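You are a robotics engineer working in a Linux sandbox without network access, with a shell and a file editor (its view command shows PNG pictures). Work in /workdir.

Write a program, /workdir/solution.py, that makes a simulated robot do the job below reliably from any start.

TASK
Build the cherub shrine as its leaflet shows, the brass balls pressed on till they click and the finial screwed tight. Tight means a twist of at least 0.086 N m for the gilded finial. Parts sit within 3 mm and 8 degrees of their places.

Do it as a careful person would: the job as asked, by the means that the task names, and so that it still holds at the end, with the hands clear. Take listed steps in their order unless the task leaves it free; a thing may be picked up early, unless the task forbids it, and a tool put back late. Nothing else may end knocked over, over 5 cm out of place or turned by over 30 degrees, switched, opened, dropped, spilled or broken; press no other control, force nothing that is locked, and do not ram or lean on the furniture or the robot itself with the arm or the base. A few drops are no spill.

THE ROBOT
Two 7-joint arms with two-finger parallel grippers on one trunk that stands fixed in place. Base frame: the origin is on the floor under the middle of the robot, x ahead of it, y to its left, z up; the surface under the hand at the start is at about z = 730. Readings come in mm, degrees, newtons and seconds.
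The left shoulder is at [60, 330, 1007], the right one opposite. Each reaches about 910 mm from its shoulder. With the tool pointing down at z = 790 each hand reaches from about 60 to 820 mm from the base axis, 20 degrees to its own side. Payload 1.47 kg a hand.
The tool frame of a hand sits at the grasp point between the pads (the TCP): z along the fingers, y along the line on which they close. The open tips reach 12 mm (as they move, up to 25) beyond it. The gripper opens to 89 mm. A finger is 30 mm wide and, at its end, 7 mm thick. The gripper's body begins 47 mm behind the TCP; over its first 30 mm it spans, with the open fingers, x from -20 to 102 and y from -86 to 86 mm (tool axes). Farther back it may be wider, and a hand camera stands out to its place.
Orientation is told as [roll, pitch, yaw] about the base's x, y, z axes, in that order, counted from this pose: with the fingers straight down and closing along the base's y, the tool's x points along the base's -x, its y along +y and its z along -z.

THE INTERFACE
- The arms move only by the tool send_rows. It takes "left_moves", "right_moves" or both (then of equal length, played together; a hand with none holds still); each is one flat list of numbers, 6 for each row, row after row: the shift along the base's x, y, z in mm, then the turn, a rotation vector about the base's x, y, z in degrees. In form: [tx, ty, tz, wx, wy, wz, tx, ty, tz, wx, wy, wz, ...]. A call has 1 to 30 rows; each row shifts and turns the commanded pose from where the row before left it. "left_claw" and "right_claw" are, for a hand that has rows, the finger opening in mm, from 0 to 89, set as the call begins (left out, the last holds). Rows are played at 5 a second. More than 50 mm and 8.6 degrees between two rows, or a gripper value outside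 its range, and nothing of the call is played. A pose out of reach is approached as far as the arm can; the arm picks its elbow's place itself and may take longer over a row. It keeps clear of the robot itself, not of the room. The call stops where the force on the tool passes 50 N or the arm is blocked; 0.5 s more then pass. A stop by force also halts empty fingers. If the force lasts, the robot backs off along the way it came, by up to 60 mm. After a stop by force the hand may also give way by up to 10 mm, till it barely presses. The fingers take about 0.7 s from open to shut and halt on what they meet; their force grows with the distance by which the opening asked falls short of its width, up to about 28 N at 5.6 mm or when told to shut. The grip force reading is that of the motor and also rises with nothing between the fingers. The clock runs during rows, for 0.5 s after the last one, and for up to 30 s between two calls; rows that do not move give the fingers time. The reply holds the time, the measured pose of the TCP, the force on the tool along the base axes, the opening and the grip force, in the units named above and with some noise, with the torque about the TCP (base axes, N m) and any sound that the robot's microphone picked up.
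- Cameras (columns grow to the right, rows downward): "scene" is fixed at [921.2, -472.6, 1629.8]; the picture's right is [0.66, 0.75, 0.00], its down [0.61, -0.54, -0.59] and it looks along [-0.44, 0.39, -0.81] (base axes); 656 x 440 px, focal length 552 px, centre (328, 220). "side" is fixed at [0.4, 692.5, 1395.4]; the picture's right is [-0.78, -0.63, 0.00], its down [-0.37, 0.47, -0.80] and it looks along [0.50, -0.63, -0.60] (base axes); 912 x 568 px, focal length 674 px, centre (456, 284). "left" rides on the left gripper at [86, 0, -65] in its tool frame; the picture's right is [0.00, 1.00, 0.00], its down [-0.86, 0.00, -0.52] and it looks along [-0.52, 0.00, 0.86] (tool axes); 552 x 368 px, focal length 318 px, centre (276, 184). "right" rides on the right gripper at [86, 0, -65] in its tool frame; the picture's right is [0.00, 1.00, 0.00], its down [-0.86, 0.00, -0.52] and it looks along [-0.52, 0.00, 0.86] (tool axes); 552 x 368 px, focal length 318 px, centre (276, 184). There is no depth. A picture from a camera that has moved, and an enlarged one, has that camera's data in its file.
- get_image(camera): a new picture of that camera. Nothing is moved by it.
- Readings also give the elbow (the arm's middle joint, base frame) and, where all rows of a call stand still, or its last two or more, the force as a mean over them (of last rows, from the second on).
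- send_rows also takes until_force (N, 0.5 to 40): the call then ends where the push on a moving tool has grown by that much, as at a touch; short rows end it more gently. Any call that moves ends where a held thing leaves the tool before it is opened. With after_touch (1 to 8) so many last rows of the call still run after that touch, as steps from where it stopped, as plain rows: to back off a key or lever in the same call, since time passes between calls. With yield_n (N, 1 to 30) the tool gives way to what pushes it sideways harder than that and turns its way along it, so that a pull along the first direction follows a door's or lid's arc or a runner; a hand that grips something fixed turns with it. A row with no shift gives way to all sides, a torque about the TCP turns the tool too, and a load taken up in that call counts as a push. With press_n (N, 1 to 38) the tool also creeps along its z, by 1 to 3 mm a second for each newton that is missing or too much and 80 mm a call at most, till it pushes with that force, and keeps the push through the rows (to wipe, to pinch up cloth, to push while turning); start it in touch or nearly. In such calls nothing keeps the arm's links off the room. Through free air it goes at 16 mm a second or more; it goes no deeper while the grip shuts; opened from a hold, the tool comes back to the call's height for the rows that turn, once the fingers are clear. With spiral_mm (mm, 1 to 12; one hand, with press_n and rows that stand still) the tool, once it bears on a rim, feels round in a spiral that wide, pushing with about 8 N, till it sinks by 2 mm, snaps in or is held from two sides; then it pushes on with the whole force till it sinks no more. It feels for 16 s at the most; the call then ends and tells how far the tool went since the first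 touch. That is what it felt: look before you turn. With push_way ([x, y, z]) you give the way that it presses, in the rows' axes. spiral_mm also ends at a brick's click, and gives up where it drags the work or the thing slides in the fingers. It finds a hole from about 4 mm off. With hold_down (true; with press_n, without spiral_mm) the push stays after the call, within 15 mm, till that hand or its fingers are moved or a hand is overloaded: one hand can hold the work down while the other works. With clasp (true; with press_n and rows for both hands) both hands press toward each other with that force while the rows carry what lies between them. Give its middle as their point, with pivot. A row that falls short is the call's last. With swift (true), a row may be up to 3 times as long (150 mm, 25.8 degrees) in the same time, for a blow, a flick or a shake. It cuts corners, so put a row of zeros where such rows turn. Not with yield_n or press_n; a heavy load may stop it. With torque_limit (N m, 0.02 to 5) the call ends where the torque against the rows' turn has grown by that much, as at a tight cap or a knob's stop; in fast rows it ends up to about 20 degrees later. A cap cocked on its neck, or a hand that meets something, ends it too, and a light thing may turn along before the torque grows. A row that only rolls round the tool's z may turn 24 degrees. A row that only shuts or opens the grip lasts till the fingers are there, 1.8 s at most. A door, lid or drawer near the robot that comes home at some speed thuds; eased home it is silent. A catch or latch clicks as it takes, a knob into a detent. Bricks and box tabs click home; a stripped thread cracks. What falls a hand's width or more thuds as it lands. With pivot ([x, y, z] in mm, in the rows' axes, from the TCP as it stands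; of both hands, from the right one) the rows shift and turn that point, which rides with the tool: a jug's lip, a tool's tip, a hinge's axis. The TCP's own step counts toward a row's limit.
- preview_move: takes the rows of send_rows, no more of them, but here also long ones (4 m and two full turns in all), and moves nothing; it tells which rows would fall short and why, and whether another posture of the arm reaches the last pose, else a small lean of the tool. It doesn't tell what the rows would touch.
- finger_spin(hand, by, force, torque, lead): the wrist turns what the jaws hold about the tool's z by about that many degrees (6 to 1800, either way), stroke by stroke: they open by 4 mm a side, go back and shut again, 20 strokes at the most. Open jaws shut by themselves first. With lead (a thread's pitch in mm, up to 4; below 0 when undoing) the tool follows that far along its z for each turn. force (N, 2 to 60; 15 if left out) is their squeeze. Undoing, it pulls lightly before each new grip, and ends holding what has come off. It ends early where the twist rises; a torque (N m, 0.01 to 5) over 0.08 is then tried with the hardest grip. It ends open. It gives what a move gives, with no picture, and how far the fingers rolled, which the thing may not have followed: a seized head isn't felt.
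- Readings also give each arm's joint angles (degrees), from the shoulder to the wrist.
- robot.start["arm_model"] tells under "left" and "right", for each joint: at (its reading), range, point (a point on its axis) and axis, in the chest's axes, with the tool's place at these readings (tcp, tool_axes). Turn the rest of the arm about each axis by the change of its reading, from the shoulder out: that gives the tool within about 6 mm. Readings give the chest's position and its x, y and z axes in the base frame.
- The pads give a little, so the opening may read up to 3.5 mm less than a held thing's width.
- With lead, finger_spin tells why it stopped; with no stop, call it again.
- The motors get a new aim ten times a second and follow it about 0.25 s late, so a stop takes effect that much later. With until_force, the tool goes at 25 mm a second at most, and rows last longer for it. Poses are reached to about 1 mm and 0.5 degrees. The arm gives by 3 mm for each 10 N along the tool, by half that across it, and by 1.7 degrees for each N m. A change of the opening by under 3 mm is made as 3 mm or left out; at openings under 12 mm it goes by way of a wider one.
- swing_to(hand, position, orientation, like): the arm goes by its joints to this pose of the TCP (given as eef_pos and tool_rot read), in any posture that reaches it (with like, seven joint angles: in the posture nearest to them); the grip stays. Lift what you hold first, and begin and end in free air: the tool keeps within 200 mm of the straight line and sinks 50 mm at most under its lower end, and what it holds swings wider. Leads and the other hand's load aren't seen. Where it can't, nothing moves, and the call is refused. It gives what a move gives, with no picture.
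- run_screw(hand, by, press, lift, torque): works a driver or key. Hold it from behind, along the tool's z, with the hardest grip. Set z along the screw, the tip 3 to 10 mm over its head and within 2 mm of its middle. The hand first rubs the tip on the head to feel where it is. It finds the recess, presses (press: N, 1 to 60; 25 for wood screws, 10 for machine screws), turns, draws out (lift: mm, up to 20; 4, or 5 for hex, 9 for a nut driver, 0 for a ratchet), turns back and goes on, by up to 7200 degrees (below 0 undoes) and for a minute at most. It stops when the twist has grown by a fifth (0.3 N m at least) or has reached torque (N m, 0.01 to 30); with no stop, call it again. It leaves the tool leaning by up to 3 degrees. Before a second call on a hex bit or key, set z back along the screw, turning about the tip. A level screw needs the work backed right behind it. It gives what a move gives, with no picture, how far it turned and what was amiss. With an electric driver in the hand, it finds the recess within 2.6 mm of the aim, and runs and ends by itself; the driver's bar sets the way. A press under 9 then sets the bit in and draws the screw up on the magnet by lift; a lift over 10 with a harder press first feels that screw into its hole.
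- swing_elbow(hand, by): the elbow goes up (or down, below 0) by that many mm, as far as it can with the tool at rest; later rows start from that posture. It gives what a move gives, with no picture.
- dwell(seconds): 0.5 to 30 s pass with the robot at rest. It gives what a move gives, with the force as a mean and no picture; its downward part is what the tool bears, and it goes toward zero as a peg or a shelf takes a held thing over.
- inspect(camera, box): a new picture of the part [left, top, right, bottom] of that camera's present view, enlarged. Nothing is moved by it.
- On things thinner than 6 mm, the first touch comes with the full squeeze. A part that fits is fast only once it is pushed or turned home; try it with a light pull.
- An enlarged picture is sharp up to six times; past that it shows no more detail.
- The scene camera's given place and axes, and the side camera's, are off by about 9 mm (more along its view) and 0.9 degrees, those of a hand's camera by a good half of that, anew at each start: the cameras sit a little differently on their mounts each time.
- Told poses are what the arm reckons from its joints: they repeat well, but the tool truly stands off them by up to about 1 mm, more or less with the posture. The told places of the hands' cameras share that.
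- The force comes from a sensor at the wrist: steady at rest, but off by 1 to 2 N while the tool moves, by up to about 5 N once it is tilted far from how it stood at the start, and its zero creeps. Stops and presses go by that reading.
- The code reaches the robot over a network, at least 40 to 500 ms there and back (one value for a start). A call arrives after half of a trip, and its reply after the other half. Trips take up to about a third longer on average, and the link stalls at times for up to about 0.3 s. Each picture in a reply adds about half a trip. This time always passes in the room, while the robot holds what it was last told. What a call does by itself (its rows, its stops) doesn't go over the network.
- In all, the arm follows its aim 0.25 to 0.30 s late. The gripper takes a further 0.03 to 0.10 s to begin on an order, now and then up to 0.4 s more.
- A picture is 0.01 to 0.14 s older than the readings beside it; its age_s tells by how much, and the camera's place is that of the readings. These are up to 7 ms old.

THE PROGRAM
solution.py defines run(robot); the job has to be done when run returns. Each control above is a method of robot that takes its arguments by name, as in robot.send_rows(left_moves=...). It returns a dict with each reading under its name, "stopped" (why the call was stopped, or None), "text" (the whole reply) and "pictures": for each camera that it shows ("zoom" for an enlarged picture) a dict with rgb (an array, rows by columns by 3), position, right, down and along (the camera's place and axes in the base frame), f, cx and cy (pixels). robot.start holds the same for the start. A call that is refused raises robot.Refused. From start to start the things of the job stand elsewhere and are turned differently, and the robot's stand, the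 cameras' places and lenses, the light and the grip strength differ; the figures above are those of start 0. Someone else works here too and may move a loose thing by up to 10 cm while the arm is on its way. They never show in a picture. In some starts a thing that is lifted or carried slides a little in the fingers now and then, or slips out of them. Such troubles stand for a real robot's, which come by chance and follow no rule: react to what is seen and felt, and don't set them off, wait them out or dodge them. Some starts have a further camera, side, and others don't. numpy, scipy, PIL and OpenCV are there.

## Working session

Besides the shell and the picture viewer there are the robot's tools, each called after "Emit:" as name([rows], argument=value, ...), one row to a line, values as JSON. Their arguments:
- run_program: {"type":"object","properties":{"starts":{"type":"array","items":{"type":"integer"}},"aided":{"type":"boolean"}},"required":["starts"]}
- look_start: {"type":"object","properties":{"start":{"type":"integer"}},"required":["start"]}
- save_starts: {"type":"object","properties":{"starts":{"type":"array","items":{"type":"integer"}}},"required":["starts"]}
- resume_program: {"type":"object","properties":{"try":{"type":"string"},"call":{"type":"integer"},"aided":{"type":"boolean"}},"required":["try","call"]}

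Start 0 reads:
time_s: 0.0
left_eef_pos: [434.3, 160.1, 1011.9]
left_tool_rot: [0.0, 0.0, 0.1]
left_force: [0.0, 0.0, 0.0]
left_wrist_torque: [0.0, 0.0, 0.0]
left_finger_gap: 88.7
left_grip_force: 0.0
left_joint angles: [39.5, -13.1, -13.7, 122.9, -3.3, 69.9, -152.7]
left_elbow: [54.9, 350.0, 1303.9]
right_eef_pos: [447.1, -226.2, 1070.3]
right_tool_rot: [0.0, 0.0, 0.1]
right_force: [0.0, 0.0, 0.0]
right_wrist_torque: [0.0, 0.0, 0.0]
right_finger_gap: 88.7
right_grip_force: 0.1
right_joint angles: [97.8, -42.1, -58.2, 113.3, -34.8, 91.7, -133.6]
right_elbow: [127.9, -498.1, 1243.0]
chest position: [0.0, -0.2, 1006.7]
chest axes: [[1.0, 0.0004, 0.0], [-0.0004, 1.0, 0.0], [0.0, 0.0, 1.0]]
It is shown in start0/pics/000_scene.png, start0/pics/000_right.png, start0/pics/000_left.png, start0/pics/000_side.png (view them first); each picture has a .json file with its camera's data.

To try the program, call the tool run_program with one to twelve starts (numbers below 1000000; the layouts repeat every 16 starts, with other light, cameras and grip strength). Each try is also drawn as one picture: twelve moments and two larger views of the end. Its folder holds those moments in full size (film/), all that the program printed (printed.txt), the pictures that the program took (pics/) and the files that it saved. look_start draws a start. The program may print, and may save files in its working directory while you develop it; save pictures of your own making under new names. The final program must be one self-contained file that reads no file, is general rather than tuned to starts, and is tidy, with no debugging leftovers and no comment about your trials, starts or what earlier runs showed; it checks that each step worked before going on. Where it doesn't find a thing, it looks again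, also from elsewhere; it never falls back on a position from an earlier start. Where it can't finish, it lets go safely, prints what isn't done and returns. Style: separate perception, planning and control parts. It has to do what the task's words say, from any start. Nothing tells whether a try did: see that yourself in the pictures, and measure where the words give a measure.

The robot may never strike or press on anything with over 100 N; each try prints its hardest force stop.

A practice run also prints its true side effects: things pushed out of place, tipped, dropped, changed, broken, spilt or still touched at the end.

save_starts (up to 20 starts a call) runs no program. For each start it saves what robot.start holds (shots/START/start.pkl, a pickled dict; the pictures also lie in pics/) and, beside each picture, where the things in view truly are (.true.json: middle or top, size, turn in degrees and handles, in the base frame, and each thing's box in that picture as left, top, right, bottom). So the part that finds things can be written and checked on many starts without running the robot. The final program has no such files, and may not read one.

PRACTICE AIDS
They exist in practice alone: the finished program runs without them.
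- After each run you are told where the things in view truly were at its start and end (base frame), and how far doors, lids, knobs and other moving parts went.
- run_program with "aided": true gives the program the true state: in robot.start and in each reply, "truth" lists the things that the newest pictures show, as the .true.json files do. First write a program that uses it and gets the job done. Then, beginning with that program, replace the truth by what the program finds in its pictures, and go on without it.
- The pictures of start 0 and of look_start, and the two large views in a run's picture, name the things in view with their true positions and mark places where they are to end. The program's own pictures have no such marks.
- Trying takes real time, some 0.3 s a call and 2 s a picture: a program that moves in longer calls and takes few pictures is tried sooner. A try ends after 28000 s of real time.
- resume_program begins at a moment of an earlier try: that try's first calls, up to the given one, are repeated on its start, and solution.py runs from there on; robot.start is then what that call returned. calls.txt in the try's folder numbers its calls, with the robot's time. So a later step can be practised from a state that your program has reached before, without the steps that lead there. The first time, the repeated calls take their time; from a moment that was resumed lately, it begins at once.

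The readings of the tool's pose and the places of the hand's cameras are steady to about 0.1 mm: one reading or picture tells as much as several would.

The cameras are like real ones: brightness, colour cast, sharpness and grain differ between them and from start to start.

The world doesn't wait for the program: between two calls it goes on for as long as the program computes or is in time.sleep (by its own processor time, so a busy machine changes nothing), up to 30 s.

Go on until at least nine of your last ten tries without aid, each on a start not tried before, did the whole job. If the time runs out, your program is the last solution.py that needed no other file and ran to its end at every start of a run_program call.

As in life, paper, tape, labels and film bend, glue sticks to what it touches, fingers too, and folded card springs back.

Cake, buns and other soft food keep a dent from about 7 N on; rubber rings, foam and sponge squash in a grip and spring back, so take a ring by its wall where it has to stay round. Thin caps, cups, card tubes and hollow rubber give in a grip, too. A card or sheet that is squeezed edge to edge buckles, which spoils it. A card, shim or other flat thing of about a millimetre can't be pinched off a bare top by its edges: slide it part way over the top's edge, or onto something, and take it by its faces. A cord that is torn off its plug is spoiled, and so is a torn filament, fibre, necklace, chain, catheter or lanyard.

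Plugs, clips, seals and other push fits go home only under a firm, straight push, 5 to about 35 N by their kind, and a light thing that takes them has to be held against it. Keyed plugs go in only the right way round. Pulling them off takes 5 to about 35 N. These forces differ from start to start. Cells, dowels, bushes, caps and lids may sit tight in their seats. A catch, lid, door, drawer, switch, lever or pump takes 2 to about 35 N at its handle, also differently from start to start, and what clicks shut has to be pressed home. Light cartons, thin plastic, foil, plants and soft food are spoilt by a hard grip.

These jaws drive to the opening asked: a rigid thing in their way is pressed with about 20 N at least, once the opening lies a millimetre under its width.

```bash
cd /workdir; ls -laR . | head -50; cat start0/pics/*.json; nproc; free -g; python3 -c "import numpy, scipy, cv2, PIL; print(numpy.__version__, scipy.__version__, cv2.__version__, PIL.__version__)"; pip list 2>/dev/null
```

```text
.:
total 16
drwxr-xr-x  4 agent agent 4096 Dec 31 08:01 .
drwxr-xr-x 22 root  root  4096 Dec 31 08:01 ..
drwxr-xr-x  2 agent agent 4096 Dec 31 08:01 pics
drwxr-xr-x  3 agent agent 4096 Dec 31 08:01 start0

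./pics:
total 8
drwxr-xr-x 2 agent agent 4096 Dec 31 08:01 .
drwxr-xr-x 4 agent agent 4096 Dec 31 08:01 ..

./start0:
total 12
drwxr-xr-x 3 agent agent 4096 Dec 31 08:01 .
drwxr-xr-x 4 agent agent 4096 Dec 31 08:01 ..
drwxr-xr-x 2 agent agent 4096 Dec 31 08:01 pics

./start0/pics:
total 1972
drwxr-xr-x 2 agent agent   4096 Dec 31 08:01 .
drwxr-xr-x 3 agent agent   4096 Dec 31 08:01 ..
-rw-r--r-- 1 agent agent    195 Jan  1  1970 000_left.json
-rw-r--r-- 1 agent agent 326333 Jan  1  1970 000_left.png
-rw-r--r-- 1 agent agent    196 Jan  1  1970 000_right.json
-rw-r--r-- 1 agent agent 313293 Jan  1  1970 000_right.png
-rw-r--r-- 1 agent agent    194 Jan  1  1970 000_scene.json
-rw-r--r-- 1 agent agent 531730 Jan  1  1970 000_scene.png
-rw-r--r-- 1 agent agent    192 Jan  1  1970 000_side.json
-rw-r--r-- 1 agent agent 815180 Jan  1  1970 000_side.png
{"position": [347.0, 159.4, 1076.5], "right": [-0.0009, 1.0, -0.0017], "down": [0.8565, 0.0016, 0.5162], "along": [0.5162, -0.0009, -0.8565], "f": 318.2, "cx": 276.0, "cy": 184.0, "age_s": 0.022}{"position": [360.4, -227.1, 1135.7], "right": [-0.0028, 1.0, -0.0023], "down": [0.8563, 0.0036, 0.5166], "along": [0.5166, -0.0005, -0.8563], "f": 318.2, "cx": 276.0, "cy": 184.0, "age_s": 0.045}{"position": [921.2, -472.6, 1629.8], "right": [0.6616, 0.7498, 0.0], "down": [0.6065, -0.5352, -0.588], "along": [-0.4409, 0.389, -0.8089], "f": 552.2, "cx": 328.0, "cy": 220.0, "age_s": 0.127}{"position": [0.4, 692.5, 1395.4], "right": [-0.78, -0.6258, 0.0], "down": [-0.3738, 0.4659, -0.802], "along": [0.5019, -0.6255, -0.5973], "f": 673.6, "cx": 456.0, "cy": 284.0, "age_s": 0.095}2
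               total        used        free      shared  buff/cache   available
Mem:               3           0           3           0           0           3
Swap:              0           0           0
2.3.5 1.16.1 4.12.0 12.3.0
```

View /workdir/start0/pics/000_scene.png

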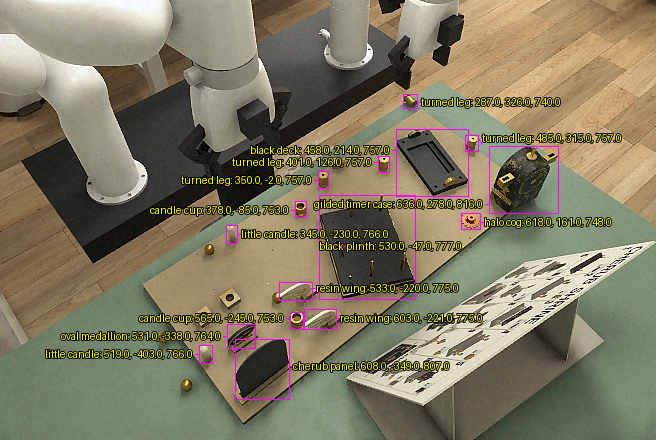

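View /workdir/start0/pics/000_right.png

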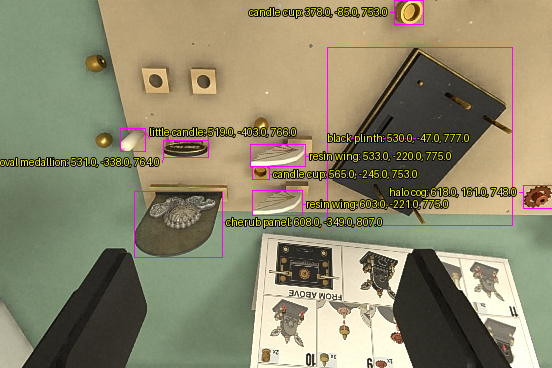

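View /workdir/start0/pics/000_left.png

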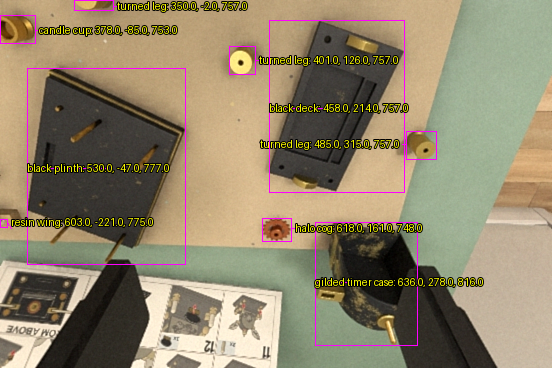

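View /workdir/start0/pics/000_side.png

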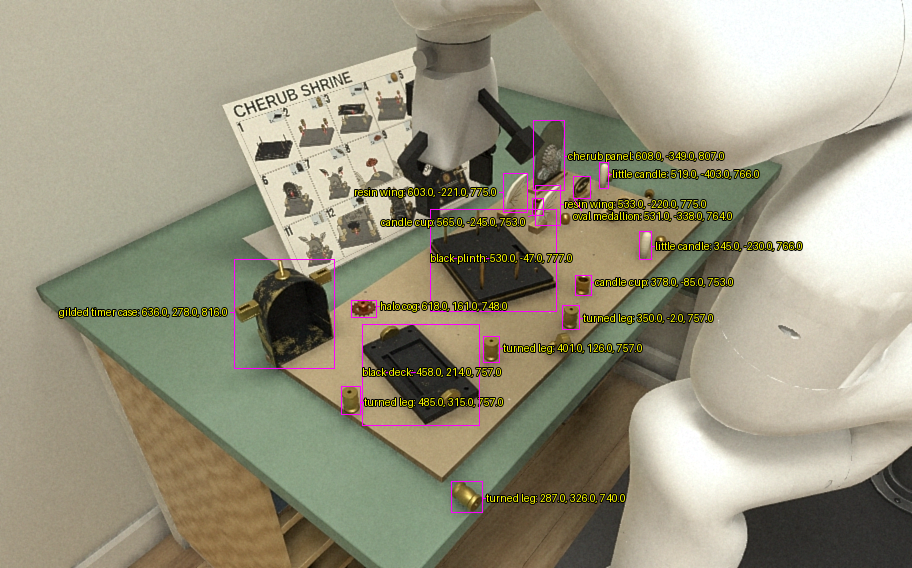

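Emit:
save_starts(starts=[0,1,2,3,4,5,6,7,8,9,10,11,12,13,14,15])

```text
shots/0: start.pkl, pics/000_scene.true.json, pics/000_right.true.json, pics/000_left.true.json, pics/000_side.true.json
shots/1: start.pkl, pics/000_scene.true.json, pics/000_right.true.json, pics/000_left.true.json, pics/000_side.true.json
shots/2: start.pkl, pics/000_scene.true.json, pics/000_right.true.json, pics/000_left.true.json, pics/000_side.true.json
shots/3: start.pkl, pics/000_scene.true.json, pics/000_right.true.json, pics/000_left.true.json, pics/000_side.true.json
shots/4: start.pkl, pics/000_scene.true.json, pics/000_right.true.json, pics/000_left.true.json, pics/000_side.true.json
shots/5: start.pkl, pics/000_scene.true.json, pics/000_right.true.json, pics/000_left.true.json, pics/000_side.true.json
shots/6: start.pkl, pics/000_scene.true.json, pics/000_right.true.json, pics/000_left.true.json, pics/000_side.true.json
shots/7: start.pkl, pics/000_scene.true.json, pics/000_right.true.json, pics/000_left.true.json, pics/000_side.true.json
shots/8: start.pkl, pics/000_scene.true.json, pics/000_right.true.json, pics/000_left.true.json, pics/000_side.true.json
shots/9: start.pkl, pics/000_scene.true.json, pics/000_right.true.json, pics/000_left.true.json, pics/000_side.true.json
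shots/10: start.pkl, pics/000_scene.true.json, pics/000_right.true.json, pics/000_left.true.json, pics/000_side.true.json
shots/11: start.pkl, pics/000_scene.true.json, pics/000_right.true.json, pics/000_left.true.json, pics/000_side.true.json
shots/12: start.pkl, pics/000_scene.true.json, pics/000_right.true.json, pics/000_left.true.json, pics/000_side.true.json
shots/13: start.pkl, pics/000_scene.true.json, pics/000_right.true.json, pics/000_left.true.json, pics/000_side.true.json
shots/14: start.pkl, pics/000_scene.true.json, pics/000_right.true.json, pics/000_left.true.json, pics/000_side.true.json
shots/15: start.pkl, pics/000_scene.true.json, pics/000_right.true.json, pics/000_left.true.json, pics/000_side.true.json
```

```bash
cd /workdir; ls -R shots | head -40; cat shots/0/pics/*scene.true.json; echo; cat shots/0/*.json | head -100
```

```text
shots:
0
1
10
11
12
13
14
15
2
3
4
5
6
7
8
9

shots/0:
pics
start.pkl

shots/0/pics:
000_left.json
000_left.png
000_left.true.json
000_right.json
000_right.png
000_right.true.json
000_scene.json
000_scene.png
000_scene.true.json
000_side.json
000_side.png
000_side.true.json

shots/1:
pics
start.pkl

{"time_s": 0.0, "things": [{"name": "black plinth", "centre": [530.0, -47.0, 777.0], "size": [190.0, 140.0, 70.0], "yaw": -27.0, "tilt": 0, "foot_top_z": [742.0, 812.0], "box": [319, 195, 415, 299]}, {"name": "turned leg", "centre": [350.0, -2.0, 757.0], "size": [21.0, 21.0, 30.0], "yaw": -106.0, "tilt": 0, "foot_top_z": [742.0, 772.0], "box": [318, 171, 328, 188]}, {"name": "turned leg", "centre": [401.0, 126.0, 757.0], "size": [21.0, 21.0, 30.0], "yaw": 95.0, "tilt": 0, "foot_top_z": [742.0, 772.0], "box": [378, 156, 389, 172]}, {"name": "turned leg", "centre": [485.0, 315.0, 757.0], "size": [21.0, 21.0, 30.0], "yaw": 76.0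, "tilt": 0, "foot_top_z": [742.0, 772.0], "box": [465, 135, 478, 151]}, {"name": "turned leg", "centre": [287.0, 326.0, 740.0], "size": [21.0, 21.0, 30.0], "yaw": 85.0, "tilt": 90, "foot_top_z": [726.0, 755.0], "box": [403, 94, 417, 108]}, {"name": "black deck", "centre": [458.0, 214.0, 757.0], "size": [164.0, 84.0, 30.0], "yaw": 164.0, "tilt": 0, "foot_top_z": [742.0, 772.0], "box": [396, 129, 468, 196]}, {"name": "gilded timer case", "centre": [636.0, 278.0, 816.0], "size": [140.0, 50.0, 148.0], "yaw": -100.0, "tilt": 0, "foot_top_z": [742.0, 890.0], "box": [489, 146, 558, 213]}, {"name": "cherub panel", "centre": [608.0, -349.0, 807.0], "size": [94.0, 16.0, 131.0], "yaw": -91.0, "tilt": 0, "foot_top_z": [742.0, 873.0], "box": [235, 339, 289, 399]}, {"name": "resin wing", "centre": [603.0, -221.0, 775.0], "size": [65.0, 6.0, 68.0], "yaw": -91.0, "tilt": 3, "foot_top_z": [739.0, 811.0], "box": [304, 309, 336, 329]}, {"name": "candle cup", "centre": [565.0, -245.0, 753.0], "size": [22.0, 22.0, 23.0], "yaw": 52.0, "tilt": 0, "foot_top_z": [742.0, 765.0], "box": [290, 312, 303, 329]}, {"name": "little candle", "centre": [345.0, -230.0, 766.0], "size": [14.0, 14.0, 49.0], "yaw": 93.0, "tilt": 0, "foot_top_z": [742.0, 791.0], "box": [226, 225, 237, 243]}, {"name": "resin wing", "centre": [533.0, -220.0, 775.0], "size": [65.0, 6.0, 68.0], "yaw": -91.0, "tilt": 3, "foot_top_z": [739.0, 811.0], "box": [279, 282, 312, 300]}, {"name": "candle cup", "centre": [378.0, -85.0, 753.0], "size": [22.0, 22.0, 23.0], "yaw": -155.0, "tilt": 0, "foot_top_z": [742.0, 765.0], "box": [295, 201, 306, 217]}, {"name": "little candle", "centre": [519.0, -403.0, 766.0], "size": [14.0, 14.0, 49.0], "yaw": 27.0, "tilt": 0, "foot_top_z": [742.0, 791.0], "box": [199, 345, 212, 363]}, {"name": "halo cog",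 "centre": [618.0, 161.0, 748.0], "size": [37.0, 37.0, 12.0], "yaw": 108.0, "tilt": 0, "foot_top_z": [742.0, 754.0], "box": [461, 213, 480, 229]}, {"name": "oval medallion", "centre": [531.0, -338.0, 764.0], "size": [56.0, 8.0, 44.0], "yaw": -91.0, "tilt": 0, "foot_top_z": [742.0, 786.0], "box": [227, 324, 255, 348]}]}cat: 'shots/0/*.json': No such file or directory
```

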